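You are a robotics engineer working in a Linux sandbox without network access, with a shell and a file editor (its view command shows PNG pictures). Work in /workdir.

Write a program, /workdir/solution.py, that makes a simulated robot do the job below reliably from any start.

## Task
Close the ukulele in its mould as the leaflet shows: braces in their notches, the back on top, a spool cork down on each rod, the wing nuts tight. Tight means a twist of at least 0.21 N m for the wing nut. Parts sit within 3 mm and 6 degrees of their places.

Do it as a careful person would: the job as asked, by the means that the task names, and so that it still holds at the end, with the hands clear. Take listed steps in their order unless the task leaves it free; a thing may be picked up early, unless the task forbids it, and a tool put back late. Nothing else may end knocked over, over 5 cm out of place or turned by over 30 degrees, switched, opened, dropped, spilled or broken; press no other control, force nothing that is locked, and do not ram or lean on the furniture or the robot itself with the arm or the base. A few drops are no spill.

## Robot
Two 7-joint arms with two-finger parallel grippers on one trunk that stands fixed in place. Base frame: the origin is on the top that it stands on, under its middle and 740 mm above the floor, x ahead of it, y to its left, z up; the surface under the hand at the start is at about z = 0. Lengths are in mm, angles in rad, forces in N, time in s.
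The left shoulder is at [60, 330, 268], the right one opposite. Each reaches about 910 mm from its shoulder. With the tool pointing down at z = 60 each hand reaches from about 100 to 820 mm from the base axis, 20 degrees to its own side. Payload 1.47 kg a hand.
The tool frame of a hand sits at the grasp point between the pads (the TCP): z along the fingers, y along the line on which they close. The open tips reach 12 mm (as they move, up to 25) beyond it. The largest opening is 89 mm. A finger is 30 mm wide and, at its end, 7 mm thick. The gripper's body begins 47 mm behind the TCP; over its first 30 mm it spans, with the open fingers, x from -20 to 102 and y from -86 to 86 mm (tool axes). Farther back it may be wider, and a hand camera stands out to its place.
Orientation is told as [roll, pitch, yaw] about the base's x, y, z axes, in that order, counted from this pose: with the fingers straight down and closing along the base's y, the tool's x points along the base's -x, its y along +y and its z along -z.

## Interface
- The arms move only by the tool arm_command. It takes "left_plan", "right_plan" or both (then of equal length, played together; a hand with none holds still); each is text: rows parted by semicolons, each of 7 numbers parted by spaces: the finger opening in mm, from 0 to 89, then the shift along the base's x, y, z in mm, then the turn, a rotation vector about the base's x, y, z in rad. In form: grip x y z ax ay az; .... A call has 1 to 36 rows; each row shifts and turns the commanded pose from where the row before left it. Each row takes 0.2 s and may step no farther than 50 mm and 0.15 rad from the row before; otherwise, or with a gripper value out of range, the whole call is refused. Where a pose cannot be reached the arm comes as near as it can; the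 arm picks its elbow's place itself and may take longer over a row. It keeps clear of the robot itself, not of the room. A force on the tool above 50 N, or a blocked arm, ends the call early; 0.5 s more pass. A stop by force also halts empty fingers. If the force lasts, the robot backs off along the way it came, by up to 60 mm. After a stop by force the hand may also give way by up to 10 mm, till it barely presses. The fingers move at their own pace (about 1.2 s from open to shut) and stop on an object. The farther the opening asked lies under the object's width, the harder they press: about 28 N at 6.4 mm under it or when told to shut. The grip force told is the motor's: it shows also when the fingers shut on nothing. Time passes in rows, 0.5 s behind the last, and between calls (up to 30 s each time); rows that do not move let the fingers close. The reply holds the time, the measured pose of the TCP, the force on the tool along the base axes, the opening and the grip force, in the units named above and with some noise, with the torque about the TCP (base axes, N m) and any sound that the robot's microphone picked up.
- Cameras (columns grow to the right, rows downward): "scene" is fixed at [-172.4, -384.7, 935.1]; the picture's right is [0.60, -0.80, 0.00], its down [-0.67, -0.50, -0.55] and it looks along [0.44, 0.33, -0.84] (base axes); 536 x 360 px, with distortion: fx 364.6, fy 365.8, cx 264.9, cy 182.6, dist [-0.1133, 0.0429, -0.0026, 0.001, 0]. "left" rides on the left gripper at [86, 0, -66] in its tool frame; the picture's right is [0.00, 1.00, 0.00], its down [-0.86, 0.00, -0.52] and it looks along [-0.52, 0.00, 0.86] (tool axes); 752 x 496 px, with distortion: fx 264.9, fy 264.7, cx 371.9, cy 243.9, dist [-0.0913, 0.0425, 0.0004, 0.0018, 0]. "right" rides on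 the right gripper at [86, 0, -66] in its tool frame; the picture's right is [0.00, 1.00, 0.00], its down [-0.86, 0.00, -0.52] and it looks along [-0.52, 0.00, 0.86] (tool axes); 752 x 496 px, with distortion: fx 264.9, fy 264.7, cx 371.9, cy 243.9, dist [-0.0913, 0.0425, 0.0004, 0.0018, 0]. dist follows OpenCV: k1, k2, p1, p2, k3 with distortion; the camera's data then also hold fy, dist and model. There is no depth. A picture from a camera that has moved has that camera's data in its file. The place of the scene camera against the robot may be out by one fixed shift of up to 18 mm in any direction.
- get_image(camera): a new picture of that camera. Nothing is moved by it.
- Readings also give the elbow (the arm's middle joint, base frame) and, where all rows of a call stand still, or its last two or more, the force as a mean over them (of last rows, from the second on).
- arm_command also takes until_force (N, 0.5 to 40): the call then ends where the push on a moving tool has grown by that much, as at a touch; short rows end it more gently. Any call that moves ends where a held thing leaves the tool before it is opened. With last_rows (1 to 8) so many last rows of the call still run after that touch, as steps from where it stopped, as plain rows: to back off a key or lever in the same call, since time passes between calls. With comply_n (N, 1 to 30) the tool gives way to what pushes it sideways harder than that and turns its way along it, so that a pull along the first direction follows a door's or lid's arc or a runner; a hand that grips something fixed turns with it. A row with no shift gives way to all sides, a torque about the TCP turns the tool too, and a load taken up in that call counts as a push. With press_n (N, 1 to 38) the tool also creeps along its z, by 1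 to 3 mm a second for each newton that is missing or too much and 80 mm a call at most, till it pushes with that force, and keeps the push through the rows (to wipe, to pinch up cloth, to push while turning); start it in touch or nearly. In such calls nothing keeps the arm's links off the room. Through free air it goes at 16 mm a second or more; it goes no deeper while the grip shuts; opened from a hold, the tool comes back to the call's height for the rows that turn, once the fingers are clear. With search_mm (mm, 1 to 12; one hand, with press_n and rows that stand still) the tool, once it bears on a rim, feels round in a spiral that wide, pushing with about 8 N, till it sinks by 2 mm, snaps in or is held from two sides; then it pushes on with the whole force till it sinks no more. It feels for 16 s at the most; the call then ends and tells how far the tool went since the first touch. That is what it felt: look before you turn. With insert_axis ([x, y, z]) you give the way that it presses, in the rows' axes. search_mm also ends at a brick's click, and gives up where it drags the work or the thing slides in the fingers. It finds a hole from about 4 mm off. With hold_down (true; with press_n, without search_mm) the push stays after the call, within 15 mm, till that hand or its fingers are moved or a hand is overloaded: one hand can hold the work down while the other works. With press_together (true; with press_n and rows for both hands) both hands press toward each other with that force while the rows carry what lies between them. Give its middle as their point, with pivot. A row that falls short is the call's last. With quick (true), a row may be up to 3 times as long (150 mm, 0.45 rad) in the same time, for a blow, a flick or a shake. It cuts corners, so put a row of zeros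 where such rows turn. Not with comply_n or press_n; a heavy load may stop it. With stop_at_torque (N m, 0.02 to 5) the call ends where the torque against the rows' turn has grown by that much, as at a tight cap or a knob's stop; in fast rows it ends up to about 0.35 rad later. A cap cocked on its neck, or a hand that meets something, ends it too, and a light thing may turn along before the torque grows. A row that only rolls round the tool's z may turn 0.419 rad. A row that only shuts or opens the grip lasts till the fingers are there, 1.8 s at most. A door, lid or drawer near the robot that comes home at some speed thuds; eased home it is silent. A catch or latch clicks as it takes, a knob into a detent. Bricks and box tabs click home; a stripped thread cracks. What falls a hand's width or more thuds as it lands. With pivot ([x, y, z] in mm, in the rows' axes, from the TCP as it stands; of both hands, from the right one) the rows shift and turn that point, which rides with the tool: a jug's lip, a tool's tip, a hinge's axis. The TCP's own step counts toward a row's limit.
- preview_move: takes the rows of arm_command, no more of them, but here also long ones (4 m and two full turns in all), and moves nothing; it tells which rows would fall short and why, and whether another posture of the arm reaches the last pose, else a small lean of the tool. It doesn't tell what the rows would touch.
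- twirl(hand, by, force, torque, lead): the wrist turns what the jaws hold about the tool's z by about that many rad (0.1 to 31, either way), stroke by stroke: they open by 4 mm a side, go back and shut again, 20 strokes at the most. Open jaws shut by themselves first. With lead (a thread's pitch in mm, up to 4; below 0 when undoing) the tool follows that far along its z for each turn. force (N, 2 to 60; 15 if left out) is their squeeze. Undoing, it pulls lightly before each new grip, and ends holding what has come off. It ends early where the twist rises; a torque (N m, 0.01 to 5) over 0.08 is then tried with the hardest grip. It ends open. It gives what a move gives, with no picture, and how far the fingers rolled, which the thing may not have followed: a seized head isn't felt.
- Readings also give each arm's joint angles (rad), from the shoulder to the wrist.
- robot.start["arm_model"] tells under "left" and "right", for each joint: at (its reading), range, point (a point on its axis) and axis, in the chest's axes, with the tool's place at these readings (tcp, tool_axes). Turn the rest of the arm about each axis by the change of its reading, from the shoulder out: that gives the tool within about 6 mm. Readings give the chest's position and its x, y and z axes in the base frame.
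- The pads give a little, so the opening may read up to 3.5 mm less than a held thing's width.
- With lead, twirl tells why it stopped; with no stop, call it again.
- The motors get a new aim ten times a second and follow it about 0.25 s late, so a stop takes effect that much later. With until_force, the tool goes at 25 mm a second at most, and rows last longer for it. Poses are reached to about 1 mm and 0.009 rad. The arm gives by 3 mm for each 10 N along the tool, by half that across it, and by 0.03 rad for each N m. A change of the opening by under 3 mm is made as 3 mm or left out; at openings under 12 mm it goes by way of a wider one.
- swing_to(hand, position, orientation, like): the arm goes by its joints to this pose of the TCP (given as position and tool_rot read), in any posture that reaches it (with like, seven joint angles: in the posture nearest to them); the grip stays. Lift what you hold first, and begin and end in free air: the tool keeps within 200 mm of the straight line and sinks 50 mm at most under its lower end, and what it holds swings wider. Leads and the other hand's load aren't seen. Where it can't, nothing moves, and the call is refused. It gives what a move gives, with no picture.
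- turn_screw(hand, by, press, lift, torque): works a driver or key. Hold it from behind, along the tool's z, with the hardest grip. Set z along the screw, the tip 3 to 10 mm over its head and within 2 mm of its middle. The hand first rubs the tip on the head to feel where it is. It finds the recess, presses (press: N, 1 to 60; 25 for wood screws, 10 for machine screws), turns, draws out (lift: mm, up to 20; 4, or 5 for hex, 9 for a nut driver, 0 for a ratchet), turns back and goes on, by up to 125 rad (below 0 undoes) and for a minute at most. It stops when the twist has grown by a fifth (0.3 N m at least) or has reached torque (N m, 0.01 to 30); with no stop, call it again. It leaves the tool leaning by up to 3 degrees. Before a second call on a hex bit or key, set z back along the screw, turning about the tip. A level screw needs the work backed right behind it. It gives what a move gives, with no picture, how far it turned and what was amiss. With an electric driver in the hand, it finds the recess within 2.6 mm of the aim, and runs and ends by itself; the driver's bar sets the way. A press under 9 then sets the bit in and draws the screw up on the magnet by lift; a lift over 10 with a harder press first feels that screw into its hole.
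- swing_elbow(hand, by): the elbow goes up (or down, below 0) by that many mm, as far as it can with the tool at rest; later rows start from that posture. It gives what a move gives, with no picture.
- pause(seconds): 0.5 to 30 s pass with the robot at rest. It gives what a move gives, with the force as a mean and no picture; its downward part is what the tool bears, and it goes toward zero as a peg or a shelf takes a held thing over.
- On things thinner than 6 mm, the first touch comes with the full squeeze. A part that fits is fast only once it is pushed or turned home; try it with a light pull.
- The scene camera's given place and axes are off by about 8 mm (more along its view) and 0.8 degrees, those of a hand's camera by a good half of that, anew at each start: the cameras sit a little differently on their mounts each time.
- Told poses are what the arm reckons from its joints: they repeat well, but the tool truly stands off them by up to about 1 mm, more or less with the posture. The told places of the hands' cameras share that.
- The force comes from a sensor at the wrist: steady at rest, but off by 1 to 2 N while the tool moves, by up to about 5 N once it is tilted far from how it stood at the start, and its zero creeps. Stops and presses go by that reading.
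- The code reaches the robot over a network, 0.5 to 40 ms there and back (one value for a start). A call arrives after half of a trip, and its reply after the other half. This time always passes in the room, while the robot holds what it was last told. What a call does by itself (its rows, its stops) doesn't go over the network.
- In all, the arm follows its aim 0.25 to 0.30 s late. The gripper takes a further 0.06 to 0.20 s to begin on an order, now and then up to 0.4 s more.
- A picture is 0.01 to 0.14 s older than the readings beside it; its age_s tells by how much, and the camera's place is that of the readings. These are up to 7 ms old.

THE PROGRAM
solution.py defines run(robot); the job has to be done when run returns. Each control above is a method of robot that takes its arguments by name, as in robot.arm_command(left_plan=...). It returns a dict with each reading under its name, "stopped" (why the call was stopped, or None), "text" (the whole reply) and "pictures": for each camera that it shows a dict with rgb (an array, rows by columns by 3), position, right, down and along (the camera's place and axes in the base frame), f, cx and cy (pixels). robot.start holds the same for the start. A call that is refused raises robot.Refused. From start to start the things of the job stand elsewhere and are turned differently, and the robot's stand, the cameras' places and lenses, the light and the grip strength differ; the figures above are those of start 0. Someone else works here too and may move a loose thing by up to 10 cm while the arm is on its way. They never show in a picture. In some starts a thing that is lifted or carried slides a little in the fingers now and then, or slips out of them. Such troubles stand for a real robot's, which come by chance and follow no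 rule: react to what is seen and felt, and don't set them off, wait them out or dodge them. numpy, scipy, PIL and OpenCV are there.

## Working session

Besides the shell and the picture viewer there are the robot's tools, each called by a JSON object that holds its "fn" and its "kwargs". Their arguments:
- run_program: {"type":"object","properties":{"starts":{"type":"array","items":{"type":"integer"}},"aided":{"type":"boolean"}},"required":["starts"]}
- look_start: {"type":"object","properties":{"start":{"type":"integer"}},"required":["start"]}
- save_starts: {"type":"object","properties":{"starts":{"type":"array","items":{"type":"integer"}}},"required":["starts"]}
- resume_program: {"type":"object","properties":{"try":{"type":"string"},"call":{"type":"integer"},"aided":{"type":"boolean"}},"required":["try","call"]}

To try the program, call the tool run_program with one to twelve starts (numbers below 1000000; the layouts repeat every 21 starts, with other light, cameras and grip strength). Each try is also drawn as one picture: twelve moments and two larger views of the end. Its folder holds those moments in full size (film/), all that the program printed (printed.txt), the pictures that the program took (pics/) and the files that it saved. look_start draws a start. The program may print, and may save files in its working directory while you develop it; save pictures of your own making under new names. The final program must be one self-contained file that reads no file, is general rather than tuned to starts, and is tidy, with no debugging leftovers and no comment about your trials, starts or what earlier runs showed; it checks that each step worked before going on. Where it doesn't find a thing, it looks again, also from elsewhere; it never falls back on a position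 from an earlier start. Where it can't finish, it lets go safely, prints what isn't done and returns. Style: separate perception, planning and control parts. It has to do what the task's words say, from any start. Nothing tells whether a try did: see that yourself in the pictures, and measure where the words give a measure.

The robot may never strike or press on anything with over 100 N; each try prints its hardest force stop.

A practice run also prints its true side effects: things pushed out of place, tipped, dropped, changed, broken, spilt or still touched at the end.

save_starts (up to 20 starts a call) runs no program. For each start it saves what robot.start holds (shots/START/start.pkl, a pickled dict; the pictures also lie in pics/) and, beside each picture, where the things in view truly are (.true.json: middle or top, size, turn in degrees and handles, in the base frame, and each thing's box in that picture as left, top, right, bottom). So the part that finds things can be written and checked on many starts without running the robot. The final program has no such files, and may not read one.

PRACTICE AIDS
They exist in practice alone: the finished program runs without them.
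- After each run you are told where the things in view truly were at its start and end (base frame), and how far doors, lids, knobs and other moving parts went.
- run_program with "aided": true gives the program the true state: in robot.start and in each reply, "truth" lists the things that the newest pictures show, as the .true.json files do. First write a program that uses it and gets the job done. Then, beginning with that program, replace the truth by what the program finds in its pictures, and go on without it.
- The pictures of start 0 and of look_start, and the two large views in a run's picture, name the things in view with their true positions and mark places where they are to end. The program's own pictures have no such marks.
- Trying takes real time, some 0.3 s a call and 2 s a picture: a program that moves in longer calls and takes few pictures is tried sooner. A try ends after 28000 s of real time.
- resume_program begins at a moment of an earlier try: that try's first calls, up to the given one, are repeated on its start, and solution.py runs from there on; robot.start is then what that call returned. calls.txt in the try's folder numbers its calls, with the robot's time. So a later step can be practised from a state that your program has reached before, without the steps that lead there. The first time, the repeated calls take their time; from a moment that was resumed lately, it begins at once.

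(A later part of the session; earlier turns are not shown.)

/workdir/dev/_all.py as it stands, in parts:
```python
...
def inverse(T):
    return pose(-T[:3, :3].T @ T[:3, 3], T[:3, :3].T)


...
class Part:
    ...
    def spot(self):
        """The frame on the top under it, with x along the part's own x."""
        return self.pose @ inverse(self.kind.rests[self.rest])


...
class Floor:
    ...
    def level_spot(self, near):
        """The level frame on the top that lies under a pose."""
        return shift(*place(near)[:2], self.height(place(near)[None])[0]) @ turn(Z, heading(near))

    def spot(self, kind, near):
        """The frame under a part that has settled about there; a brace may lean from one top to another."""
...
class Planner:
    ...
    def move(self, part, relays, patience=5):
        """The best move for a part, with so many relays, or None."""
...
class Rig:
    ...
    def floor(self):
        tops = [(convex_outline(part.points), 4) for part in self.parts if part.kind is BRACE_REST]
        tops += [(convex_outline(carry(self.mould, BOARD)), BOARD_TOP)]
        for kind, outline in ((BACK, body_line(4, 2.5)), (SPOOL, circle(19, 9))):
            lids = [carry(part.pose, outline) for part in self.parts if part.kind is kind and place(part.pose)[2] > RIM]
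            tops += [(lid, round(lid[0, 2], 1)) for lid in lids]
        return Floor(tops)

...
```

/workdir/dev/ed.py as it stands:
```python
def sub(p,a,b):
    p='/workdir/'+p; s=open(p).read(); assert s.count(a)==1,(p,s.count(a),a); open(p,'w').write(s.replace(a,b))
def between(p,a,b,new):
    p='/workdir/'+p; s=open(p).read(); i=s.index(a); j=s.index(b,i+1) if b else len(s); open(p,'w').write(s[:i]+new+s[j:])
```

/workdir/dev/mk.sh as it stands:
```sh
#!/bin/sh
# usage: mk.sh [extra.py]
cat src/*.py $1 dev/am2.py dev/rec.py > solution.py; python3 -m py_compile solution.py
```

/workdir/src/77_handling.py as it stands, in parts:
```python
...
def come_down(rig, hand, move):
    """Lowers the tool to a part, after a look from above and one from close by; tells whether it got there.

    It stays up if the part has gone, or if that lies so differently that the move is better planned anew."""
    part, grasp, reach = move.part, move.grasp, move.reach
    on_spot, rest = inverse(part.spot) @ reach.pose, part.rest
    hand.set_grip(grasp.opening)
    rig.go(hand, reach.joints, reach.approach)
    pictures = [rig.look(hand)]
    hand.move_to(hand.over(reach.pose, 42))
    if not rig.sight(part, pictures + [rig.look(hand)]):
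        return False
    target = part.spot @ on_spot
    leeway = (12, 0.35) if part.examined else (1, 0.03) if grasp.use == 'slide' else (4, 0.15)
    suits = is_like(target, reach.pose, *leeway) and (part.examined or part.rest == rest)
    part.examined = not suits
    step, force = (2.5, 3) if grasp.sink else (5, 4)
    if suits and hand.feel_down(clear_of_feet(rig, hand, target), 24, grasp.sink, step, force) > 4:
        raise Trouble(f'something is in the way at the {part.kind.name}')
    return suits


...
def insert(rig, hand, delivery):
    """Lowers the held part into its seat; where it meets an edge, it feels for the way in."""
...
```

```bash
cd /workdir && cat src/70_hand.py src/75_rig.py
```

```text
# ======================================================================================
# Control: one hand
# ======================================================================================

class Trouble(Exception):
    """A step went otherwise than planned."""


class Refusal(Trouble):
    """The robot would not do what it was told, and nothing moved."""


class Hand:
    """One arm with its gripper and its camera.

    A held part has its pose in the tool frame. Up is the way out of the place where the tool is at work."""

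    def __init__(self, robot, name, readings):
        self.robot, self.name, self.readings = robot, name, readings
        chest = pose(readings['chest position'], np.array(readings['chest axes']).T)
        self.arm = Arm(readings['arm_model'][name], chest, mirrored=name == 'left')
        self.camera = Camera()
        self.told_aim = self.told_pose
        self.grip = FULLY_OPEN
        self.held = self.grasp = None
        self.up = Z

    def reading(self, name):
        return np.array(self.readings[f'{self.name}_{name}'])

    @property
    def told_pose(self):
        roll, pitch, yaw = self.reading('tool_rot')
        return tool_pose(self.reading('position'), yaw, pitch, roll)

    @property
    def pose(self):
        return self.camera.frame @ self.told_pose

    @property
    def aim(self):
        """The pose that the arm was last told to take; the next rows count from there."""
        return self.camera.frame @ self.told_aim

    @property
    def joints(self):
        return self.reading('joint angles')

    @property
    def opening(self):
        return float(self.reading('opening'))

    @property
    def touched(self):
        return bool(self.readings['stopped'])

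    @property
    def tool_balls(self):
        return np.vstack([tool_balls(self.opening)] + ([part_balls(self.held)] if self.held else []))

    @property
    def balls(self):
        return self.arm.all_balls(self.joints, self.tool_balls)

    def call(self, control, **arguments):
        """Runs one of the robot's controls; gives why it was stopped, or None."""
        try:
            self.readings.update(getattr(self.robot, control)(**arguments))
        except self.robot.Refused as refusal:
            raise Refusal(f'{control} was refused: {refusal}') from refusal
        return self.readings['stopped']

    def check_hold(self):
        if self.held and self.opening < 1.5:
            raise Trouble(f'the {self.held.kind.name} has slipped out')

    def plan_of(self, rows):
        return {self.name + '_plan': '; '.join(' '.join(f'{value:.5f}' for value in (self.grip, *row)) for row in rows)}

    def is_kept_from(self, target):
        """Whether the robot would stop a glide to this pose, to keep the arm off its own body."""
        return "robot's body" in self.robot.preview_move(**self.plan_of([np.r_[difference(self.aim, target)]]))['text']

    def play(self, rows, **options):
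        """Plays rows, each a shift and a rotation vector; gives why that was stopped, or None."""
        stopped = self.call('arm_command', **self.plan_of(rows), **options)
        path, reached = [self.told_aim], self.told_pose
        for step in map(twist, np.repeat(rows, 20, 0) / 20):
            path.append(pose(place(path[-1]) + place(step), step[:3, :3] @ path[-1][:3, :3]))
        if stopped and 'until_force' in options:
            self.told_aim = min(path, key=lambda T: norm(place(T) - place(reached)))
        else:
            self.told_aim = reached if stopped or 'press_n' in options else path[-1]
        if not is_like(self.told_aim, reached, 8, 0.1):
            self.told_aim = reached
        self.check_hold()
        return stopped

        if opening != self.grip:
            self.grip = opening
            self.play(np.zeros((1, 6)))

    def glide(self, *targets, step=30.0, turn_step=0.12, **options):
        """Moves along straight lines, so many mm and rad a row; gives why it was stopped, or None."""
        rows = []
        for start, target in zip((self.aim,) + targets, targets):
            offset, rotation = difference(start, target)
            count = min(36 // len(targets), 1 + int(max(norm(offset) / step, norm(rotation) / turn_step)))
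            rows += [np.r_[offset, rotation] / count] * count
        return self.play(rows, **options)

    def move_to(self, target, step=30.0):
        """Glides to a pose that has to be reached."""
        stopped = self.glide(target, step=step)
        if stopped or not is_like(self.pose, target, 4, 0.05):
            raise Trouble(f'the {self.name} hand fell short: {stopped}')

    def withdraw(self, offset):
        """Shifts the tool into freer air, as far as the arm can."""
        if self.glide(shift(*offset) @ self.aim):
            raise Trouble(f'the {self.name} hand was stopped: {self.readings["stopped"]}')

    def over(self, target, height):
        return shift(*height * self.up) @ target

    def feel_down(self, target, above, below, step, force):
        """Lowers the tool from above a pose to below it, until it touches; gives how far above it came to rest."""
        self.glide(self.over(target, above), self.over(target, -below), step=step, until_force=force)
        return (place(self.pose) - place(target)) @ self.up

    def mean(self, name, count=1):
        """A reading at rest, as the mean of several."""
        values = []
        for _ in range(count):
            self.play(np.zeros((1, 6)))
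            values.append(self.reading(name))
        return np.mean(values, 0)

    def swing(self, joints):
        T = self.arm.forward(joints)
        angles = Rotation.from_matrix((T @ POINTING_DOWN)[:3, :3]).as_euler('xyz')
        stopped = self.call('swing_to', hand=self.name, position=place(T).tolist(), orientation=angles.tolist(),
                            like=joints.tolist())
        self.told_aim = T if is_like(T, self.told_pose, 3, 0.03) and not stopped else self.told_pose
        self.up = Z
        self.check_hold()
        if stopped:
            raise Trouble(f'the {self.name} arm was stopped: {stopped}')

    def picture(self, other_balls):
        data = self.robot.get_image(camera=self.name)['pictures'][self.name]
        own_balls = self.balls[:len(ARM_BALLS)][self.arm.ball_links < 5]
        return Picture(data, self.camera, self.told_pose, self.opening, np.vstack([CAMERA_POST, own_balls, other_balls]))


# ======================================================================================
# Control: both arms, and looking around
# ======================================================================================

class Rig:
    """Moves the two arms over the bench and keeps what their cameras have found."""

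    def __init__(self, robot):
        readings = dict(robot.start)
        self.hands = [Hand(robot, name, readings) for name in ('right', 'left')]
        self.rng = np.random.default_rng(0)
        self.start_balls = np.vstack([hand.balls for hand in self.hands])
        self.bench = self.blank_bench()
        self.mould = None
        self.parts = []
        self.lost = []
        self.surveys = 0
        self.space = None
        self.update_space()

    def blank_bench(self):
        return Bench([hand.arm.points[0] for hand in self.hands], self.start_balls)

    def update_space(self):
        self.space = Space(self.bench.grid, self.bench.heights(self.mould, self.parts))

    def other(self, hand):
        return self.hands[hand is self.hands[0]]

    def hand_of(self, reach):
        return self.hands[reach.arm is self.hands[1].arm]

    def mover(self, hand):
        return Mover(hand.arm, hand.joints, self.space, self.other(hand).balls)

    def lone_mover(self, hand):
        """A mover that counts on the other arm to make way."""
        return Mover(hand.arm, hand.joints, self.space, self.other(hand).balls[:len(ARM_BALLS)][:FIXED_BALLS])

    def swing(self, hand, joints):
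        """Swings an arm along a free route, and finds another if it strays; tells whether it got there."""
        def follows(q):
            hand.swing(q)
            return abs(hand.joints - q).max() < 0.3

        for caution in range(4):
            route = self.mover(hand).route(hand.joints, joints, hand.tool_balls, self.rng, caution)
            try:
                if route is None or all(map(follows, route)):
                    return route is not None
            except Refusal:
                continue
        return False

    def make_way(self, hand, balls, wanted):
        """Draws an arm in, so that it keeps the wanted gap to some balls if it can."""
        def gap(q):
            own = hand.arm.all_balls(q, hand.tool_balls)[FIXED_BALLS:]
            return min(wanted, ball_gaps(own[:, :3], own[:, 3], balls[:, :3], balls[:, 3]))

        present = gap(hand.joints)
        if present >= wanted:
            return
        mover = self.mover(hand)
        options = [q for q in waiting_postures(mover) if mover.gap(q, hand.tool_balls) > 35 and gap(q) > present + 5]
        options.sort(key=lambda q: abs(q[0]) / 2 + mover.travel(hand.joints, q) / 4 - gap(q) / 20)
        for q in options[:4]:
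            if self.swing(hand, q):
                return

    def go(self, hand, joints, approach=np.zeros(3)):
        """Brings an arm into a posture; the other arm makes way for it and for its approach from there."""
        balls = hand.arm.all_balls(joints, hand.tool_balls)[FIXED_BALLS:]
        needed = [balls, balls - (*approach, 0)]
        self.make_way(self.other(hand), np.vstack(needed), 70)
        if not self.swing(hand, joints):
            on_the_way = [hand.arm.all_balls(q, hand.tool_balls) for q in np.linspace(hand.joints, joints, 6)]
            self.make_way(self.other(hand), np.vstack(needed + on_the_way), 200)
            if not self.swing(hand, joints):
                raise Trouble(f'no way for the {hand.name} arm')
        hand.up = unit(approach) if approach.any() else Z

    def back_out(self, hand):
        """Lifts a hand that is down among the things."""
        mover = self.mover(hand)
        for height in range(0, 200, 15):
            T = hand.over(hand.pose, height)
            if mover.tool_gap(T, hand.tool_balls) > 25 and place(T)[2] > 100 * hand.up[2]:
                break
        if height:
            hand.glide(T, step=10, until_force=15)

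    def look(self, hand):
        return hand.picture(self.other(hand).balls)

    def view(self, hands, target, eye, yaw):
        """Pictures a target from about the given eye, with the first hand that suits; None if none can."""
        best = None
        for rank, hand in enumerate(hands):
            mover, balls = self.lone_mover(hand), hand.tool_balls
            for cost, T in sorted(views_of(target, eye, yaw), key=lambda view: view[0]):
                if best and best[0] < cost + rank + 0.5:
                    break
                if mover.tool_gap(T, balls) > 30:
                    postures, costs = mover.postures([T], balls, margin=25)
                    costs = costs + cost + rank + 0.15 * mover.travel(hand.joints, postures)
                    if len(costs) and (not best or costs.min() < best[0]):
                        best = costs.min(), hand, postures[costs.argmin()]
        if not best:
            return None
        _, hand, joints = best
        try:
            self.go(hand, joints)
        except Trouble:
            return None
        return self.look(hand)

    def chart(self, picture, pictures):
        if picture is not None:
            pictures.append(picture)
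            self.bench.carve(picture)
            self.update_space()

    def find_the_mould(self):
        """First pictures from high up, along the bench until one shows the mould."""
        pictures = []
        for hand in self.hands:
            hand.withdraw(max(0, TALLEST + 70 - place(hand.pose)[2]) * Z)
        for turn_of, y in enumerate((-130, 150, -400, 450, 100, 650)):
            hand = self.hands[turn_of % 2]
            picture = self.view([hand], (300, y, 0), (300, y, 450), 0)
            if picture is not None and not hand.camera.mat_colour.any():
                learn_mat_colour(hand.camera, [picture])
            self.chart(picture, pictures)
            self.mould = find_mould(pictures[-2:]) if turn_of else None
            if self.mould is not None and self.confirm_mould(pictures):
                return pictures
        raise Trouble('the mould is not to be seen')

    def confirm_mould(self, pictures):
        """Finds the mould again from right above, since a far view can mistake its place."""
        for _ in range(3):
            guess = place(self.mould)
            self.chart(self.view(self.nearer_first(guess), guess, guess + (-30, 0, 430), 0), pictures)
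            self.mould = find_mould(pictures[-1:])
            if self.mould is None or norm(place(self.mould) - guess) < 25:
                break
        return self.mould is not None

    def nearer_first(self, target):
        return self.hands[::1 if target[1] < 40 else -1]

    def survey(self):
        """Pictures of the bench all round the mould."""
        pictures = []
        for target, eye, yaw in survey_plan(self.mould, self.surveys):
            self.chart(self.view(self.nearer_first(target), target, eye, yaw), pictures)
        self.surveys += 1
        return pictures

    def calibrate(self, pictures):
        """Looks at the mould from all sides to learn how each camera sits, then draws the map anew."""
        reckoned = {}
        for hand in self.hands[::-1]:
            for yaw in np.radians((90, 0, -90, 180)):
                self.chart(self.view([hand], place(self.mould), place(self.mould) + (-30, 0, 300), yaw), pictures)
            own = [picture for picture in pictures if picture.camera is hand.camera]
            learn_mat_colour(hand.camera, own)
            reckoned[hand] = calibrate(hand.camera, own, self.mould)
        nearest = reckoned[min(self.hands, key=lambda hand: norm(hand.arm.points[0] - place(self.mould)))]
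        self.mould = shift(z=-place(nearest)[2]) @ nearest
        for hand in self.hands:
            hand.camera.frame = shift(*place(self.mould) - place(reckoned[hand]))
        if np.median([agreement(MOULD, picture, self.mould) for picture in pictures[-8:]]) < 0.45:
            raise Trouble('the pictures do not agree on where the mould is')
        self.bench = self.blank_bench()
        for picture in pictures:
            self.bench.carve(picture)

    def on_mat(self, points):
        return within(self.bench.mat_outline()[:, :2], points[:, :2])

    @property
    def floor(self):
        tops = [(convex_outline(part.points), 4) for part in self.parts if part.kind is BRACE_REST]
        tops += [(convex_outline(carry(self.mould, BOARD)), BOARD_TOP)]
        for kind, outline in ((BACK, body_line(4, 2.5)), (SPOOL, circle(19, 9))):
            lids = [carry(part.pose, outline) for part in self.parts if part.kind is kind and place(part.pose)[2] > RIM]
            tops += [(lid, round(lid[0, 2], 1)) for lid in lids]
        return Floor(tops)

    def take_stock(self, kind, pictures, grid, doubted=()):
        """Adds the missing parts of a kind that the pictures show; a nut may also lie on the mould."""
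        def missing(like):
            return sum(part.kind is like and part not in doubted for part in self.parts) < like.count

        def is_new(part):
            return self.on_mat(place(part.pose)[None])[0] and not any(overlaps(other, part) for other in self.parts)

        before, floor = len(self.parts), self.floor
        for level in sorted({0} | {top for _, top in floor.tops if kind is NUT and top >= BOARD_TOP}):
            for part in find_parts(kind, pictures, grid, floor, level) if kind in BRACES or missing(kind) else ():
                if missing(part.kind) and is_new(part) and (level or kind.count == 1 or has_mat_beside(part, pictures)):
                    self.parts.append(part)
                    self.bench.take_out(part, pictures)
        self.update_space()
        return len(self.parts) > before

    def add(self, part):
        self.parts.append(part)
        self.update_space()

    def remove(self, part):
        self.parts.remove(part)
        self.update_space()

    def lose(self, part):
        self.remove(part)
        self.lost.append((part.kind, place(part.spot)))

    def sight(self, part, pictures):
        """Moves a known part to where new pictures show it; tells whether it is still about there."""
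        pictures = [picture for picture in pictures if shows_enough(picture, part)]
        seen = seen_again(part, pictures, self.floor) if pictures else part
        if seen is None and part.hard_to_see:
            seen, part.hard_to_see = part, False
        if seen is None:
            self.lose(part)
            return False
        part.pose, part.rest, part.belief = seen.pose, seen.rest, seen.belief
        self.update_space()
        return True

    def look_for(self, kind, near):
        """Looks for a missing part round where it was last; tells whether it is found."""
        pictures, first = [], self.rng.uniform(0, 2 * math.pi)
        for yaw in first + np.arange(4) * math.pi / 2:
            eye = near * (1, 1, 0) + carry(turn(Z, yaw), (80, 0, 320))
            self.chart(self.view(self.nearer_first(near), near, eye, yaw), pictures)
            if len(pictures) > 1 and self.take_stock(kind, pictures, around(near, 280, 2)):
                return True
        return False

    def find_lost_parts(self):
        """One that is found just where it was missed is only hard to see from close by."""
        while self.lost:
            kind, near = self.lost.pop()
            if self.look_for(kind, near):
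                self.parts[-1].hard_to_see = norm(place(self.parts[-1].spot) - near) < 5

    @property
    def work_area(self):
        y = place(self.mould)[1]
        return Grid((-60, y - 520), (760, y + 480), 2)

    def explore(self):
        pictures = self.find_the_mould()
        pictures += self.survey()
        self.calibrate(pictures)
        for kind in (BRACE_REST, BRACES[0], BACK, SPOOL, NUT):
            self.take_stock(kind, pictures, self.work_area)
```

```bash
cd /workdir && grep -n "level_spot" -r src | head; grep -n "class Floor" -A48 src/*.py | cut -d- -f3- | head -80; cat src/52_check.py
```

```text
src/50_find.py:105:    def level_spot(self, near):
src/50_find.py:112:            return self.level_spot(near)
src/50_find.py:228:            part.pose = floor.level_spot(part.pose)
src/66_moves.py:273:        settled, options = self.floor.level_spot(part.spot) @ part.kind.rests[part.rest], []
src/50_find.py:93:class Floor:
    """The mat and the flat tops over it, each an outline with its height, from the lowest up."""

    def __init__(self, tops=()):
        self.tops = [(outline[:, :2].astype(np.float32), height) for outline, height in tops]

    def height(self, points):
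        height = np.zeros(len(points))
        for outline, top in self.tops:
            height[[cv2.pointPolygonTest(outline, xy, False) > 0 for xy in points[:, :2].tolist()]] = top
        return height

    def level_spot(self, near):
        """The level frame on the top that lies under a pose."""
        return shift(*place(near)[:2], self.height(place(near)[None])[0]) @ turn(Z, heading(near))

    def spot(self, kind, near):
        """The frame under a part that has settled about there; a brace may lean from one top to another."""
        if kind not in BRACES:
            return self.level_spot(near)
        level = shift(*place(near)[:2]) @ turn(Z, heading(near))
        run = np.linspace(0.5, kind.length / 2, 40)
        behind, ahead = (self.height(carry(level, side * run[:, None] * X)) for side in (-1, 1))
        slopes = (ahead - behind[:, None]) / (run + run[:, None])
        middles = behind[:, None] + slopes * run[:, None]
        return level @ shift(z=middles.max()) @ turn(Y, -math.atan(slopes.flat[middles.argmax()]))


def refine(part, pictures, floor, reaches=(8, 5, 3, 2, 2)):
    """Moves a lying part to where the pictures show it."""
    kind, rest = part.kind, part.kind.rests[part.rest]
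    spread = (8, 8, 0.5, 0.04, 0.015, 0.2) if kind in BRACES else (8, 8, 0.4, 0.01, 0.01, 0.3)
    for stage in (reaches[:-2], reaches[-2:]):
        spot = floor.spot(kind, part.spot)
        values = fit(kind.shape, pictures, lambda v, p: inverse(p.pose) @ spot @ twist(v) @ rest, spread, stage)
        part.pose = spot @ twist(values) @ rest
    part.belief = np.mean([agreement(kind.shape, picture, part.pose) for picture in pictures]) - kind.doubts[part.rest]
    if kind in BRACES:  # a lean to one side is hard to tell, and the pads take it out anyway
        part.pose = part.pose @ turn(X, -values[3])
    return part


def seen_from_above(pictures, colour, points):
    """How well the pictures fit a colour at some points, and whether any shows them; steep views count most."""
    total = weights = 0.0
    for picture in pictures:
        likeness, seen = picture.likeness(colour, points)
        weight = seen * unit(place(picture.pose) - points)[..., 2] ** 12
        total, weights = total + weight * likeness, weights + weight
# ======================================================================================
# Perception: closer looks
# ======================================================================================

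def shows_enough(picture, part):
    return picture.shows(picture.project(part.points)).mean() > 0.3


def seen_again(part, pictures, floor):
    """A lying part as close pictures show it, or None if it has gone.

    A nut may well lie otherwise than thought, and a brace elsewhere along its length."""
    seen, here, least = refine(refine(replace(part), pictures[:1], floor), pictures, floor), place(part.spot), 0.35
    if part.kind is NUT:
        for other in find_parts(NUT, pictures, around(here, 45, 1), floor, here[2]):
            refine(other, pictures, floor, (3, 2, 2))
            if norm(place(other.spot) - here) < 25 and other.belief > seen.belief + 0.02:
                seen = other
    elif part.kind in BRACES:
        rest, least = part.kind.rests[part.rest], 0.6
        spot = brace_at(seen.spot, pictures, 2 * place(rest)[2], [part.kind], 0.8)[1]
        other = refine(replace(part, pose=spot @ rest), pictures, floor)
        if other.belief > seen.belief - 0.03:
            seen = other
    return seen if seen.belief > least and agreement(part.kind.shape, pictures[-1], seen.pose) > 0.3 else None


def in_fingers(held, picture):
    """The held part as a picture shows it. It may have slid or swivelled between the pads, but seldom by much."""
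    pads = shift(z=finger_reach(picture.opening) - 5)
    from_tool = inverse(picture.camera.mount)

    def slid(start, v):
        return pads @ twist((v[0], v[1], v[2], 0, v[3], 0)) @ inverse(pads) @ start

    def found_from(x, swivel):
        start = slid(held.pose, (x, 0, 0, swivel))
        T = slid(start, fit(held.kind.shape, [picture], lambda v, p: from_tool @ slid(start, v),
                            (2, 0.2, 0.5, 0.012), (10, 7, 5, 3, 3)))
        doubt = 0.25 if swivel else norm(place(T) - place(held.pose)) / (30 if held.kind in BRACES else 100)
        return replace(held, pose=T, belief=agreement(held.kind.shape, picture, picture.pose @ from_tool @ T) - doubt)

    starts = [(x, 0) for x in (0, -3, 3, -7, 7)] + [(0, swivel) for swivel in (-0.3, -0.2, 0.2, 0.3) if held.kind in BRACES]
    return max(itertools.starmap(found_from, starts), key=lambda part: part.belief)


def in_seat(part, picture):
    """Whether a picture bears out that a part sits about where it was put. A notch that is left empty shows dark."""
    values = fit(part.kind.shape, [picture], lambda v, p: inverse(p.pose) @ part.pose @ twist(v),
                 (0.7, 0.7, 0.5, 0.003, 0.003, 0.01), (4, 3, 2))
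    T = part.pose @ twist(values)
    if part.kind not in BRACES:
        return agreement(part.kind.shape, picture, T) > 0.5
    top = np.linspace(-X, X, 60) * (part.kind.length / 2 - 4) + 6.5 * Z
    pixels = picture.project(carry(T, top))
    light = picture.colours(pixels)[:, 1]
    return picture.shows(pixels).all() and light.min() > np.median(light) - 0.6 and agreement(part.kind.shape, picture, T) > 0.3
```

```bash
cd /workdir && python3 dev/lg.py 030_start123 0 420 | cut -c1-200 | tail -50; cat dev/p5.py
```

```text
348.5 l arm 4 g16 d[ 0.7 -0.4 30.2] a0.00 until=15 -> [228.2 -74.9 101.6] y1.52 o16.1 F[-0.6 -0.1 -0.3] Tz-0.02 
348 snap9 long brace0 [237  67] l c12.6 slide
352.1 l arm 1 g0 d[0. 0. 0.] a0.00  -> [228.2 -74.8 101.3] y1.52 o0.0 F[-0.6 -0.1 -0.2] Tz-0.01 
353.8 l swi  -> [215.  -95.4 133. ] y2.25 o0.0 F[-0.8  0.  -0.6] Tz0.00 
355.2 l swi  -> [225.  -18.6 123.6] y3.08 o0.0 F[-0.6  0.2 -0.1] Tz0.01 
   look come_down 202
356.1 l arm 2 g0 d[ -0.    0.  -48.1] a-0.00  -> [224.2 -18.9  75.5] y3.08 o0.0 F[-1.   0.   0.1] Tz0.00 
   look come_down 204
358.7 l arm 9 g0 d[ -0.   -0.5 -41.1] a0.01 until=4 -> [224.4 -19.7  34.8] y3.08 o0.0 F[-1.   0.1 -0.1] Tz-0.01 
361.3 l arm 18 g0 d[  0.1 130.    0. ] a0.00 until=8 -> [225.8  16.5  36.7] y3.08 o0.0 F[-0.5 -0.1  2.1] Tz-0.01  the force on the tool changed by as much as was asked; the 
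362.1 l arm 1 g0 d[-0. -2.  0.] a0.00  -> [225.7  13.8  35.8] y3.08 o0.0 F[ 0.  -1.1  2.6] Tz-0.01 
363.4 l arm 4 g0 d[ 0.  0. 90.] a0.00  -> [224.4  14.1 125.4] y3.08 o0.0 F[-0.6  0.   0. ] Tz0.00 
363   !! Trying again: the long brace does not slide on
364.8 l arm 1 g42 d[0. 0. 0.] a0.00  -> [224.6  14.3 124.6] y3.08 o41.6 F[-0.7  0.2 -0.2] Tz-0.01 
365.9 l arm 2 g42 d[ 0.1 -0.3 15. ] a0.00 until=15 -> [224.4  13.2 139.5] y3.08 o41.6 F[-0.3  0.3 -0.3] Tz-0.01 
366 snap10 long brace0 [238 102] r c9.8 slide
368.1 r arm 1 g0 d[0. 0. 0.] a0.00  -> [ 439.9 -330.1  397.9] y3.14 o0.0 F[ 0.3  0.3 -0.2] Tz-0.01 
370.2 l swi  -> [320.1 330.3 398.1] y-3.14 o41.6 F[-0.5 -0.2 -0.2] Tz0.00 
372.5 r swi  -> [401.5 -29.3 256.9] y-1.08 o0.0 F[ 0.1  0.1 -0.6] Tz-0.01 
373.9 r swi  -> [219.4  17.  124.4] y-0.06 o0.0 F[-0.1  0.8 -0.2] Tz-0.02 
   look come_down 215
374.8 r arm 2 g0 d[  0.4   0.4 -47.2] a-0.00  -> [220.3  17.   77. ] y-0.06 o0.0 F[ 0.3  0.1 -0.1] Tz-0.01 
   look come_down 217
376.6 r arm 1 g42 d[0. 0. 0.] a0.00  -> [220.2  16.8  77. ] y-0.06 o42.3 F[ 0.3  0.1 -0.3] Tz-0.01 
378.3 r arm 4 g42 d[-0.1 -0.3 30.4] a0.00 until=15 -> [220.6  16.7 107.1] y-0.06 o42.3 F[ 0.3  0.1 -0.3] Tz-0.02 
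380.2 r swi  -> [224.8  15.9 170.3] y-0.60 o42.3 F[ 0.3  0.3 -0.2] Tz-0.02 
382.4 r swi  -> [ 439.9 -330.9  399.1] y3.14 o42.3 F[ 0.2  0.1 -0.2] Tz-0.01 
385.4 l swi  -> [185.7  31.5 230.1] y-2.58 o41.6 F[-0.7 -0.1 -0.5] Tz-0.02 
   look view 223
391.6 l swi  -> [334.3  36.8 224.3] y-0.21 o41.6 F[-1.   0.2 -0.6] Tz-0.02 
   look view 225
392 snap11 long brace0 [237  98] r c10.6 slide
394.7 r arm 1 g0 d[0. 0. 0.] a0.00  -> [ 439.7 -329.9  398.3] y3.14 o0.0 F[ 0.3  0.1 -0.3] Tz-0.01 
398.5 l swi  -> [440.2 330.2 398.2] y-3.14 o41.6 F[-0.6 -0.6 -0.4] Tz-0.01 
400.6 r swi  -> [327.5 -19.  260.7] y-1.32 o0.0 F[-0.3 -0.3 -0.2] Tz-0.02 
402.3 r swi  -> [219.9  12.5 124.3] y-0.05 o0.0 F[ 0.3  0.3 -0.1] Tz-0.02 
   look come_down 230
403.2 r arm 2 g0 d[  0.4   0.4 -47.2] a-0.00  -> [220.3  13.5  77.1] y-0.05 o0.0 F[ 0.5  0.4 -0.3] Tz-0.01 
   look come_down 232
405.0 r arm 1 g42 d[0. 0. 0.] a0.00  -> [220.9  12.7  77. ] y-0.05 o42.3 F[ 0.3  0.2 -0.5] Tz-0.02 
406.7 r arm 4 g42 d[ 0.4 -0.3 30.4] a0.00 until=15 -> [220.5  13.1 107.3] y-0.05 o42.3 F[ 0.3  0.3 -0.5] Tz-0.01 
407 snap12 long brace0 [238  98] r c10.6 slide
409.3 r arm 1 g0 d[0. 0. 0.] a0.00  -> [220.5  13.  106.9] y-0.05 o0.0 F[ 0.3  0.2 -0.5] Tz-0.01 
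413.5 r swi  -> [224.9  12.3 124.7] y3.08 o0.0 F[ 0.4  0.1 -0.4] Tz-0.02 
   look come_down 237
414.5 r arm 2 g0 d[  0.4   0.4 -47.2] a-0.00  -> [225.6  12.8  76.5] y3.08 o0.0 F[ 0.3  0.2 -0.3] Tz-0.01 
   look come_down 239
417.0 r arm 9 g0 d[  0.   0. -42.] a0.00 until=4 -> [225.8  12.4  35. ] y3.08 o0.0 F[ 0.3  0.1 -0.4] Tz-0.01 
418.5 r arm 18 g0 d[  0.1 130.    0. ] a0.00 until=8 -> [226.1  25.9  37.6] y3.08 o0.0 F[-0.4  0.7  3.1] Tz-0.01  the force on the tool changed by as much as was asked; the 
419.4 r arm 1 g0 d[-0. -2.  0.] a0.00  -> [226.3  25.2  37.5] y3.08 o0.0 F[0.1 0.6 5.6] Tz-0.02 
"""plan from a snapshot: p5.py RUN K"""
import sys; sys.path.insert(0,'dev')
from p1 import *
import zlib
L=pickle.load(open(f'runs/{sys.argv[1]}/log.pkl','rb')); s=[l[1]['snap'] for l in L if l[0]=='note' and l[1].get('tag')=='snap'][int(sys.argv[2])]
rob=F(0); rob.start=s['start']; job=S.Job(rob); rig=job.rig; rig.hands[0].readings.update(s['readings']); rig.mould=s['mould']
c,m=pickle.loads(zlib.decompress(s['maps'])); rig.bench.carved,rig.bench.mat_views=c,m.astype(np.uint8)
rig.parts=[S.Part(KINDS[k],T,r,b) for k,T,r,b in s['parts']]
for p in rig.parts:
    if p.kind is S.BRACE_REST: p.pose=S.Floor().level_spot(p.pose)
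    if p.kind in S.BRACES: p.pose=p.pose@S.turn(S.X,-np.arcsin(p.spot[2,1]))
for step,ii in zip(job.steps,s['seats']):
    for seat,(i,seat.done) in zip(step,ii): seat.part=None if i is None else rig.parts[i]
rig.update_space(); seats=[[x for x in st if not x.done] for st in job.steps if not all(x.done for x in st)][0]
parts=job.loose_parts(seats); print([(p.kind.name,S.place(p.pose).round(1),p.rest,round(np.degrees(S.heading(p.spot)),1)) for p in parts+[p for p in rig.parts if p.kind is S.BRACE_REST]])
t=time.time(); PL=job.planner(seats); m=PL.best_move(parts); print(m and describe(m),round(time.time()-t))
```

```bash
cd /workdir && export OMP_NUM_THREADS=1 OPENBLAS_NUM_THREADS=1 && python3 - <<'E'
import sys; sys.path.insert(0,'dev')
from ed import *
sub('src/77_handling.py','''    part, grasp, reach = move.part, move.grasp, move.reach
    on_spot, rest = inverse(part.spot) @ reach.pose, part.rest
''','''    def spot():
        return rig.floor.level_spot(part.spot) if grasp.use == 'slide' else part.spot

    part, grasp, reach = move.part, move.grasp, move.reach
    on_spot, rest = inverse(spot()) @ reach.pose, part.rest
''')
sub('src/77_handling.py','    target = part.spot @ on_spot\n','    target = spot() @ on_spot\n')
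E
sh dev/mk.sh dev/x4.py; (python3 dev/p5.py 030_start127 6 | cut -c1-600) & (python3 dev/p5.py 028_start85 3 | cut -c1-600); wait; python3 dev/p5.py 030_start118 26 | cut -c1-800
```

```text
[('long brace', array([240.9,  23.9,   6.7]), 0, np.float64(89.6)), ('brace rest', array([216.9,  63.6,   0. ]), 0, np.float64(93.7))]
long brace [241.  24.] r0 R cost 12.2 (0.8,0.8) pitch 0 op 0 hov 90/90 q5 -0.0/-0.0 -> SLIDE sink0 [-86.5  13.   27.3] [242. 224.] 1
[('long brace', array([240.7,  24.1,   6.1]), 0, np.float64(89.5)), ('brace rest', array([216.3,  63.1,   0. ]), 0, np.float64(93.7))]
long brace [241.  24.] r0 R cost 12.0 (0.8,0.8) pitch 0 op 0 hov 90/90 q5 -0.0/-0.0 -> SLIDE sink0 [-86.5  13.   27.3] [243. 224.] 1
[('wing nut', array([ 526. , -185.3,   -0. ]), 0, np.float64(55.8)), ('brace rest', array([197.9,  47.2,   0. ]), 0, np.float64(90.0))]
wing nut [ 526. -185.] r0 R cost 8.1 (3.4,1.0) pitch 0 op 15 hov 90/90 q5 0.0/0.0 -> RELAY [ 388. -210.] 1
```

```bash
cd /workdir && python3 dev/lg.py 030_start127 | grep -E "snap|!!" | cut -c1-150 | head -30;  python3 dev/lg.py 028_start85 | grep -E "snap|!!" | cut -c1-150 | head -12
```

```text
121 snap0 wing nut1 [ 435 -136] l c14.9 carry
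174 snap1 short brace0 [162  69] r c1.2 seat
186   !! Trying again: the short brace has slipped out
202 snap2 middle brace0 [111 109] r c1.7 seat
230 snap3 short brace0 [163  68] l c1.2 seat
246   !! Trying again: the fingers missed the short brace
249 snap4 short brace0 [163  68] l c1.7 seat
266 snap5 short brace0 [100  87] r c1.6 seat
292 snap6 long brace0 [241  24] r c10.6 slide
308 snap7 long brace0 [240  24] r c10.7 slide
330 snap8 long brace0 [241 223] r c1.8 seat
338 snap9 long brace0 [242 218] r c1.8 seat
369 snap10 back0 [405 278] l c1.6 seat
396 snap11 spool0 [ 366 -160] r c1.1 seat
424 snap12 spool0 [ 206 -261] l c1.3 seat
452 snap13 spool0 [  50 -186] l c1.7 seat
480 snap14 spool0 [ 541 -329] r c2.7 seat
518 snap15 spool0 [ 127 -244] l c3.8 seat
556 snap16 wing nut1 [ 466 -214] l c7.1 stand
581 snap17 wing nut0 [549 310] l c0.7 seat
709 snap18 wing nut1 [ 406 -237] l c7.4 stand
733 snap19 wing nut0 [549 310] l c0.6 seat
862 snap20 wing nut2 [101 -70] l c11.5 stand
870 snap21 wing nut4 [103 -64] l c6.3 stand
894 snap22 wing nut0 [549 310] l c1.0 seat
904 snap23 wing nut0 [545 316] l c1.3 seat
1039 snap24 wing nut1 [ 279 -143] l c14.0 carry
1062 snap25 wing nut2 [102 -66] l c8.8 stand
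1070 snap26 wing nut4 [103 -63] r c6.8 stand
1106 snap27 wing nut0 [129  30] r c1.7 seat
107 snap0 wing nut1 [ 435 -135] l c14.9 carry
157 snap1 short brace0 [163  69] r c1.2 seat
184 snap2 middle brace0 [111 109] r c1.5 seat
208 snap3 long brace0 [241  24] r c10.8 slide
226 snap4 long brace0 [240  24] r c10.8 slide
241   !! Trying again: the long brace does not slide on
244 snap5 long brace0 [241  48] l c11.4 slide
265 snap6 long brace0 [238  42] l c12.6 slide
285 snap7 long brace0 [239  42] l c11.5 slide
310 snap8 long brace0 [239 242] r c2.7 seat
320 snap9 long brace0 [237 236] r c2.7 seat
340 snap10 back0 [405 278] l c1.4 seat
```

```bash
cd /workdir && diff bak/src_029/64_grasps.py src/64_grasps.py; python3 dev/lg.py 030_start127 290 335 | cut -c1-170; python3 dev/lg.py 028_start85 206 245 | cut -c1-170
```

```text
79,80c79,84
<         add('carry', 0, 0, 10, (0, math.pi), leaning + steep, 2.6, (19,))
<         add('carry', 0, 0, 7, (quarter, -quarter), any_pitch, 32.6, (14,), 0.5)
---
>         add('carry', 0, 0, 1.5, (0, math.pi), leaning + steep, 13, (14, 9))
>         for side in (1, -1):
>             add('carry', 11 * side, 0, 2, (0, math.pi), upright, 13, (14, 9), 0.3)
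>             add('carry', 22 * side, 0, 3, (0, math.pi), upright, 2.6, (12, 8), 0.8)
>             add('carry', 0, 11 * side, 7, (quarter, -quarter), upright, 32.6, (14, 9), 0.8)
>         add('carry', 0, 0, 7, (quarter, -quarter), any_pitch, 32.6, (14, 9), 0.5)
105c109,112
<             add(pinch(-ahead * (kind.length / 2 + 12), y, low, yaw, 0, 0), 2 + abs(y) / 15 + low / 10, 0)
---
>             add(pinch(-ahead * (kind.length / 2 + 12), y, low, yaw, 0, 0), 2 + abs(y) / 15 + low / 4, 0)
>     for y, yaw, roll in itertools.product((0, 3, -3), (0, math.pi), np.arange(-3, 4) * 0.23) if ahead else ():
>         behind = shift(-ahead * (kind.length / 2 + 20), y, 2 + 7 * abs(math.sin(roll)))
>         add(behind @ turn(Z, yaw) @ turn(X, roll) @ pinch(0, 0, 0, 0, 0, 0), 2.3 + abs(y) / 10 + abs(roll), 0)
291.1 r arm 1 g24 d[0. 0. 0.] a0.00  -> [356.6  61.6  88. ] y-3.14 o23.9 F[ 0.1 -0.2 -0.1] Tz0.00 
292.4 r arm 3 g24 d[ 0.  0. 90.] a0.00  -> [356.5  61.  177.9] y-3.14 o23.9 F[-0.1 -0.2  0.1] Tz0.00 
   look shows_in_seat 155
292 snap6 long brace0 [241  24] r c10.6 slide
294.4 r arm 1 g0 d[0. 0. 0.] a0.00  -> [356.5  61.5 178. ] y-3.14 o0.0 F[0.4 0.  0. ] Tz0.00 
295.6 r swi  -> [358.3 -17.8 167.7] y2.92 o0.0 F[ 0.1 -0.1  0.3] Tz0.01 
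297.0 r swi  -> [226.6 -62.4 123.8] y3.13 o0.0 F[ 0.   0.1 -0.2] Tz0.00 
   look come_down 159
297.9 r arm 2 g0 d[ -0.    0.4 -47.1] a0.00  -> [227.1 -62.5  76.6] y3.13 o0.0 F[ 0.1 -0.1  0.1] Tz0.01 
   look come_down 161
299.7 r arm 1 g42 d[0. 0. 0.] a0.00  -> [226.9 -62.5  76.7] y3.13 o41.9 F[ 0.2 -0.3  0.2] Tz0.01 
302.1 r arm 5 g42 d[-0.  -0.6 44.9] a0.00 until=15 -> [226.6 -62.5 122.2] y3.13 o41.9 F[ 0.  -0.1 -0.2] Tz-0.01 
304.4 r swi  -> [228.5 -50.7 231.5] y-1.89 o41.9 F[-0.4 -0.2  0.2] Tz-0.01 
   look view 165
307.6 r swi  -> [359.2 -12.8 220.3] y-0.31 o41.9 F[ 0.  -0.5  0. ] Tz-0.03 
   look view 167
308 snap7 long brace0 [240  24] r c10.7 slide
310.1 r arm 1 g0 d[0. 0. 0.] a0.00  -> [358.7 -12.8 220.3] y-0.31 o0.0 F[ 0.  -0.4  0. ] Tz-0.03 
314.6 r swi  -> [226.7 -61.9 124.4] y3.14 o0.0 F[ 0.  -0.2  0. ] Tz0.01 
   look come_down 170
315.6 r arm 2 g0 d[ -0.    0.4 -47.1] a0.00  -> [225.5 -62.3  76.4] y3.14 o0.0 F[-0.1 -0.4 -0.4] Tz0.00 
   look come_down 172
318.1 r arm 9 g0 d[  0.   0. -42.] a0.00 until=4 -> [226.5 -61.   34.8] y3.14 o0.0 F[-0.2 -0.1  0.3] Tz0.01 
326.8 r arm 19 g0 d[  1.5 200.    0. ] a0.00 until=8 -> [227.8 137.9  35.2] y3.14 o0.0 F[0. 0. 0.] Tz0.00 
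327.6 r arm 1 g0 d[-0. -2.  0.] a0.00  -> [228.4 136.5  35.2] y3.14 o0.0 F[ 0.  -0.2  0.1] Tz0.00 
329.0 r arm 4 g0 d[ 0.  0. 90.] a0.00  -> [227.6 136.2 124.8] y3.14 o0.0 F[ 0.2 -0.1 -0.2] Tz0.00 
330.5 r arm 1 g42 d[0. 0. 0.] a0.00  -> [227.6 136.2 124.8] y3.14 o41.5 F[ 0.  -0.3 -0.2] Tz0.00 
330 snap8 long brace0 [241 223] r c1.8 seat
331.9 r arm 1 g24 d[0. 0. 0.] a0.00  -> [227.6 136.2 124.8] y3.14 o23.6 F[ 0.2 -0.1  0.1] Tz0.00 
334.4 r swi  -> [241.5 235.8 116.2] y-1.58 o23.6 F[-0.1 -0.2 -0.1] Tz0.00 
   look come_down 180
206.5 r arm 1 g24 d[0. 0. 0.] a0.00  -> [358.5 114.5  85.3] y-0.00 o23.6 F[-0.4 -1.7  0.1] Tz0.00 
207.8 r arm 3 g24 d[ 0.  0. 90.] a0.00  -> [358.6 114.1 176.3] y-0.00 o23.9 F[0.  0.3 0.3] Tz-0.01 
   look shows_in_seat 111
208 snap3 long brace0 [241  24] r c10.8 slide
209.6 r arm 1 g0 d[0. 0. 0.] a0.00  -> [358.7 114.2 175.8] y-0.00 o0.0 F[0.  0.3 0.3] Tz-0.01 
212.3 r swi  -> [297.   42.  227.6] y-1.54 o0.0 F[0.9 0.5 0.6] Tz-0.01 
214.7 r swi  -> [227.1 -62.2 124.3] y3.13 o0.0 F[0.1 0.5 0.2] Tz-0.01 
   look come_down 115
215.7 r arm 2 g0 d[ -0.7  -0.1 -47.6] a0.00  -> [226.8 -62.8  76.4] y3.14 o0.0 F[-0.2  0.4  0.5] Tz0.00 
   look come_down 117
217.7 r arm 1 g42 d[0. 0. 0.] a0.00  -> [226.7 -62.8  76.5] y3.14 o41.9 F[-0.2  0.2  0.5] Tz0.00 
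220.0 r arm 5 g42 d[ 0.1 -0.2 45.2] a0.00 until=15 -> [227.  -62.7 121.2] y3.14 o41.9 F[-0.1  0.3  0. ] Tz0.00 
224.3 r swi  -> [324.3 -67.2 220.6] y-0.83 o41.9 F[-1.7  0.1 -0.1] Tz-0.08 
   look view 121
226.2 r swi  -> [350.1  65.7 223.8] y-0.02 o41.9 F[-2.3  0.7 -1.2] Tz0.08 
   look view 123
226 snap4 long brace0 [240  24] r c10.8 slide
228.8 r arm 1 g0 d[0. 0. 0.] a0.00  -> [350.1  65.7 224.2] y-0.02 o0.0 F[-2.4  1.  -1.3] Tz0.12 
233.3 r swi  -> [227.3 -62.1 124. ] y3.13 o0.0 F[-0.1  0.6  0.4] Tz0.00 
   look come_down 126
234.3 r arm 2 g0 d[ -0.7  -0.1 -47.6] a0.00  -> [226.6 -62.9  76.7] y3.13 o0.0 F[-0.2  0.4  0.5] Tz-0.01 
   look come_down 128
236.9 r arm 9 g0 d[  0.   0. -42.] a0.00 until=4 -> [226.5 -62.3  34.6] y3.13 o0.0 F[0.  0.7 0.5] Tz0.00 
238.9 r arm 19 g0 d[  1.3 200.    0. ] a0.00 until=8 -> [226.7 -37.9  36.6] y3.13 o0.0 F[-0.7  0.5  2.2] Tz0.01  the force on the tool changed by as much as was asked; th
239.8 r arm 1 g0 d[-0. -2.  0.] a0.00  -> [226.7 -38.9  36.1] y3.13 o0.0 F[-1.  -0.8  5. ] Tz-0.01 
241.2 r arm 4 g0 d[ 0.  0. 90.] a0.00  -> [226.7 -39.9 124.4] y3.13 o0.0 F[0.  0.5 0.2] Tz0.00 
241   !! Trying again: the long brace does not slide on
242.6 r arm 1 g42 d[0. 0. 0.] a0.00  -> [226.7 -39.8 124.5] y3.13 o41.9 F[0.  0.4 0.3] Tz-0.01 
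243.7 r arm 2 g42 d[ 0.3  0.4 15.2] a-0.00 until=15 -> [227.2 -39.2 139.6] y3.13 o41.9 F[-0.2  0.6  0.2] Tz0.00 
244 snap5 long brace0 [241  48] l c11.4 slide
```

```bash
cd /workdir && cat dev/mc.py; cat dev/z8.py; cat dev/p1.py | head -60
```

```text
"""mc.py RUN K N SEED: planner on nuts dropped at cramped places"""
import sys; N,seed=int(sys.argv[3]),int(sys.argv[4]); sys.path.insert(0,'dev'); import io,contextlib
with contextlib.redirect_stdout(io.StringIO()): exec(open('dev/p5.py').read().rsplit('t=time.time()',1)[0])
for p in parts: rig.parts.remove(p)
rig.update_space(); base=rig.space; rng=np.random.default_rng(seed); m0=S.place(rig.mould); res=[]; tried=0; bad=[]; feet=np.array([(60,330),(60,-330),(0,0)])
while len(res)<N:
    rest=rng.choice(5,p=(.35,.15,.2,.15,.15)); xy=m0[:2]+rng.uniform((-350,-450),(330,450)); spot=rig.floor.level_spot(S.shift(*xy)@S.turn(S.Z,rng.uniform(0,6.3)))
    p=S.Part(S.NUT,spot@S.NUT.rests[rest],rest); pts=p.points
    if not rig.on_mat(pts).all() or spot[2,3]>20 or (S.norm(feet-xy)<(85,85,70)).any(): continue
    c=base.clearance(pts*(1,1,0)+(0,0,spot[2,3]+2.5+3*(spot[2,3]>0)-2*(spot[2,3]==0))).min()
    if c<=0 or np.ptp(rig.floor.height(pts))>1: continue
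    tried+=1
    if c>8 and not spot[2,3] and (S.norm(feet-xy)>(110,110,90)).all(): continue
    rig.add(p); t=time.time(); m=job.planner(seats).best_move([p]); rig.parts.remove(p); res.append(m is not None)
    if m is None: bad.append(f'{(xy-m0[:2]).round().astype(int)}z{spot[2,3]:.0f}r{rest}c{c:.0f}')
print(sys.argv[1],m0.round(),'cramped',N,'of',tried,'no move',len(bad),' '.join(bad))
"""all moves of parts with their outcome: z8.py PREFIX..."""
import sys; sys.path.insert(0,'dev')
from cl import *
from collections import Counter,defaultdict
tot=defaultdict(Counter)
for d in sorted(sum((glob.glob(f'runs/{p}*') for p in sys.argv[1:]),[])):
    if not os.path.exists(d+'/log.pkl'): continue
    L=pickle.load(open(d+'/log.pkl','rb')); idx=[i for i,l in enumerate(L) if l[0]=='note' and l[1]['tag']=='snap']+[len(L)]
    for a,b in zip(idx,idx[1:]):
        mv=[l[1] for l in L[a:b] if l[0]=='note' and l[1]['tag']=='move']
        if not mv: continue
        m=mv[0]; w=m['what']; kind=w.split(' [')[0]; use=w.split()[-1]; hand={'l':'left','r':'right'}[w.split()[-3]]
        pr=[l[1]['text'] for l in L[a:b] if l[0]=='note' and l[1]['tag']=='print']
        calls=[l for l in L[a:b] if l[0]!='note' and l[0]!='get_image' and hand+'_opening' in l[2]]
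        k=next((i for i,l in enumerate(calls) if l[0]=='arm_command' and l[1].get(hand+'_plan','').startswith('0.0')),None)
        if k is None or use=='slide': continue
        wd=calls[k][2][hand+'_opening']; pit=np.arcsin(m['reach'][2,0]); out='slip' if pr and 'slipped' in pr[0] else 'miss' if pr and 'missed' in pr[0] else 'ok'
        tot[kind.split()[-1] if 'brace' in kind else kind,use][out]+=1
        if out=='slip':
            j=next(i for i in range(k,len(calls)) if calls[i][2][hand+'_opening']<1.5)
            nx=[l[1]['what'] for l in L[b:] if l[0]=='note' and l[1]['tag']=='move' and l[1]['what'].startswith(kind[:-1])][:1]
            print(d[5:8]+d[14:],'%.0f'%calls[j][2]['time'],w,'pitch %.2f w %.1f'%(pit,wd),'call+%d %s'%(j-k,calls[j][0][:3]),np.round(calls[j][2][hand+'_position']).astype(int),'F%.0f'%calls[k][2][hand+'_finger_force'],'->',nx and nx[0][len(kind)-1:].split(']')[0])
for k,v in sorted(tot.items()): print(k,dict(v))
"""offline planning on the survey maps"""
import sys; sys.path.insert(0,'dev')
from sv import *
from fake2 import F
def state(n):
    st=pickle.load(open(f'runs/{runof(n)}/state.pkl','rb')); rob=F(n%21); rig=S.Rig(rob)
    rig.mould,rig.bench.carved,rig.bench.mat_views=st['mould'],st['carved'],st['mat_views']
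    rig.parts=[S.Part(KINDS[k],T,r) for k,T,r,b in st['parts']]
    for p in rig.parts:
        if p.kind is S.BRACE_REST: p.pose=S.Floor().spot(p.kind,p.pose)
        if p.kind in S.BRACES: p.pose=p.pose@S.turn(S.X,-np.arcsin(p.spot[2,1]))
        rig.bench.take_out(p,[])
    rig.update_space(); return rob,rig
def hn(r): return 'LR'[int(r.arm.points[0,1]<0)]
def describe(m):
    g=m.grasp; T=m.reach.pose; pit=np.degrees(np.arcsin(T[2,0])); d=m.delivery
    return '%s %s r%d %s cost %.1f (%.1f,%.1f) pitch %.0f op %.0f hov %d/%d q5 %.1f/%.1f -> %s'%(m.part.kind.name,S.place(m.part.pose)[:2].round(),m.part.rest,hn(m.reach),m.cost,m.reach.cost,d.reach.cost,pit,g.opening,S.norm(m.reach.approach)+1000*round(np.degrees(np.arccos(S.unit(m.reach.approach)[2]))),d.reach.approach[2],m.reach.joints[4],d.reach.joints[4],'seat' if d.seat else 'PASS '+describe(d.passed) if d.passed else ('up ' if g.use=='stand' else 'SLIDE sink%d %s '%(g.sink,S.place(g.tool).round(1)) if g.use=='slide' else 'RELAY ')+str(S.place(d.laid.pose)[:2].round()))
if __name__=='__main__':
  lim=float(sys.argv[1])
  for n in map(int,sys.argv[2:]):
    rob,rig=state(n); t=time.time(); fixed=[]; count=0; relays=0; job=S.Job.__new__(S.Job); job.rig=rig; job.steps=S.seats_by_step(); job.shunned=[]
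    for seats in job.steps:
        while any(s.part is None for s in seats):
            op=[s for s in seats if s.part is None]; parts=[p for p in rig.parts if p not in fixed and any(s.kind is p.kind for s in op)]
            t1=time.time(); m=job.next_move(op); early=m and m.part not in parts; count+=1
            if m is None or count>40:
                print(n,'NO MOVE',[(p.kind.name,S.place(p.pose)[:2].round(),p.rest) for p in parts],round(time.time()-t1))
                for p in parts: rig.parts.remove(p)
                rig.update_space(); break
            d=m.delivery; relays+=bool(d.laid and m.grasp.use!='stand')
            if max(m.reach.cost,d.reach.cost)>lim or early or m.grasp.use=='slide' or time.time()-t1>12: print(n,'EARLY'*bool(early),describe(m),'t %.0f'%(time.time()-t1))
            h=[h for h in rig.hands if h.arm is m.reach.arm][0]; part=m.part
            try:
                h.readings[h.name+'_opening']=m.grasp.opening; rig.go(h,m.reach.joints,m.reach.approach); rig.parts.remove(m.part); rig.update_space()
                if m.grasp.use=='slide': rig.add(d.laid); continue
                h.held=S.Part(m.part.kind,S.inverse(m.grasp.tool)); h.readings[h.name+'_opening']=m.grasp.width; rig.go(h,d.reach.joints,d.reach.approach)
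                if d.passed:
                    m=d.passed; d=m.delivery; o=rig.other(h); o.readings[o.name+'_opening']=30
                    if not rig.swing(o,m.reach.joints): print('no way to take')
                    h.held=None; h=o; rig.go(h,d.reach.joints,d.reach.approach)
            except S.Trouble as e: print(n,'TROUBLE',e,'held' if h.held else 'empty',describe(m))
            h.held=None
            if part in rig.parts: rig.parts.remove(part)
            if d.seat: d.seat.part=S.Part(m.part.kind,rig.mould@d.seat.pose); fixed.append(d.seat.part); d.seat.done=True; rig.parts.append(d.seat.part)
            else: rig.parts.append(d.laid)
            rig.update_space()
    print(n,'moves',count,'relays',relays,'swings',rob.sw,'time',round(time.time()-t),flush=True)
```

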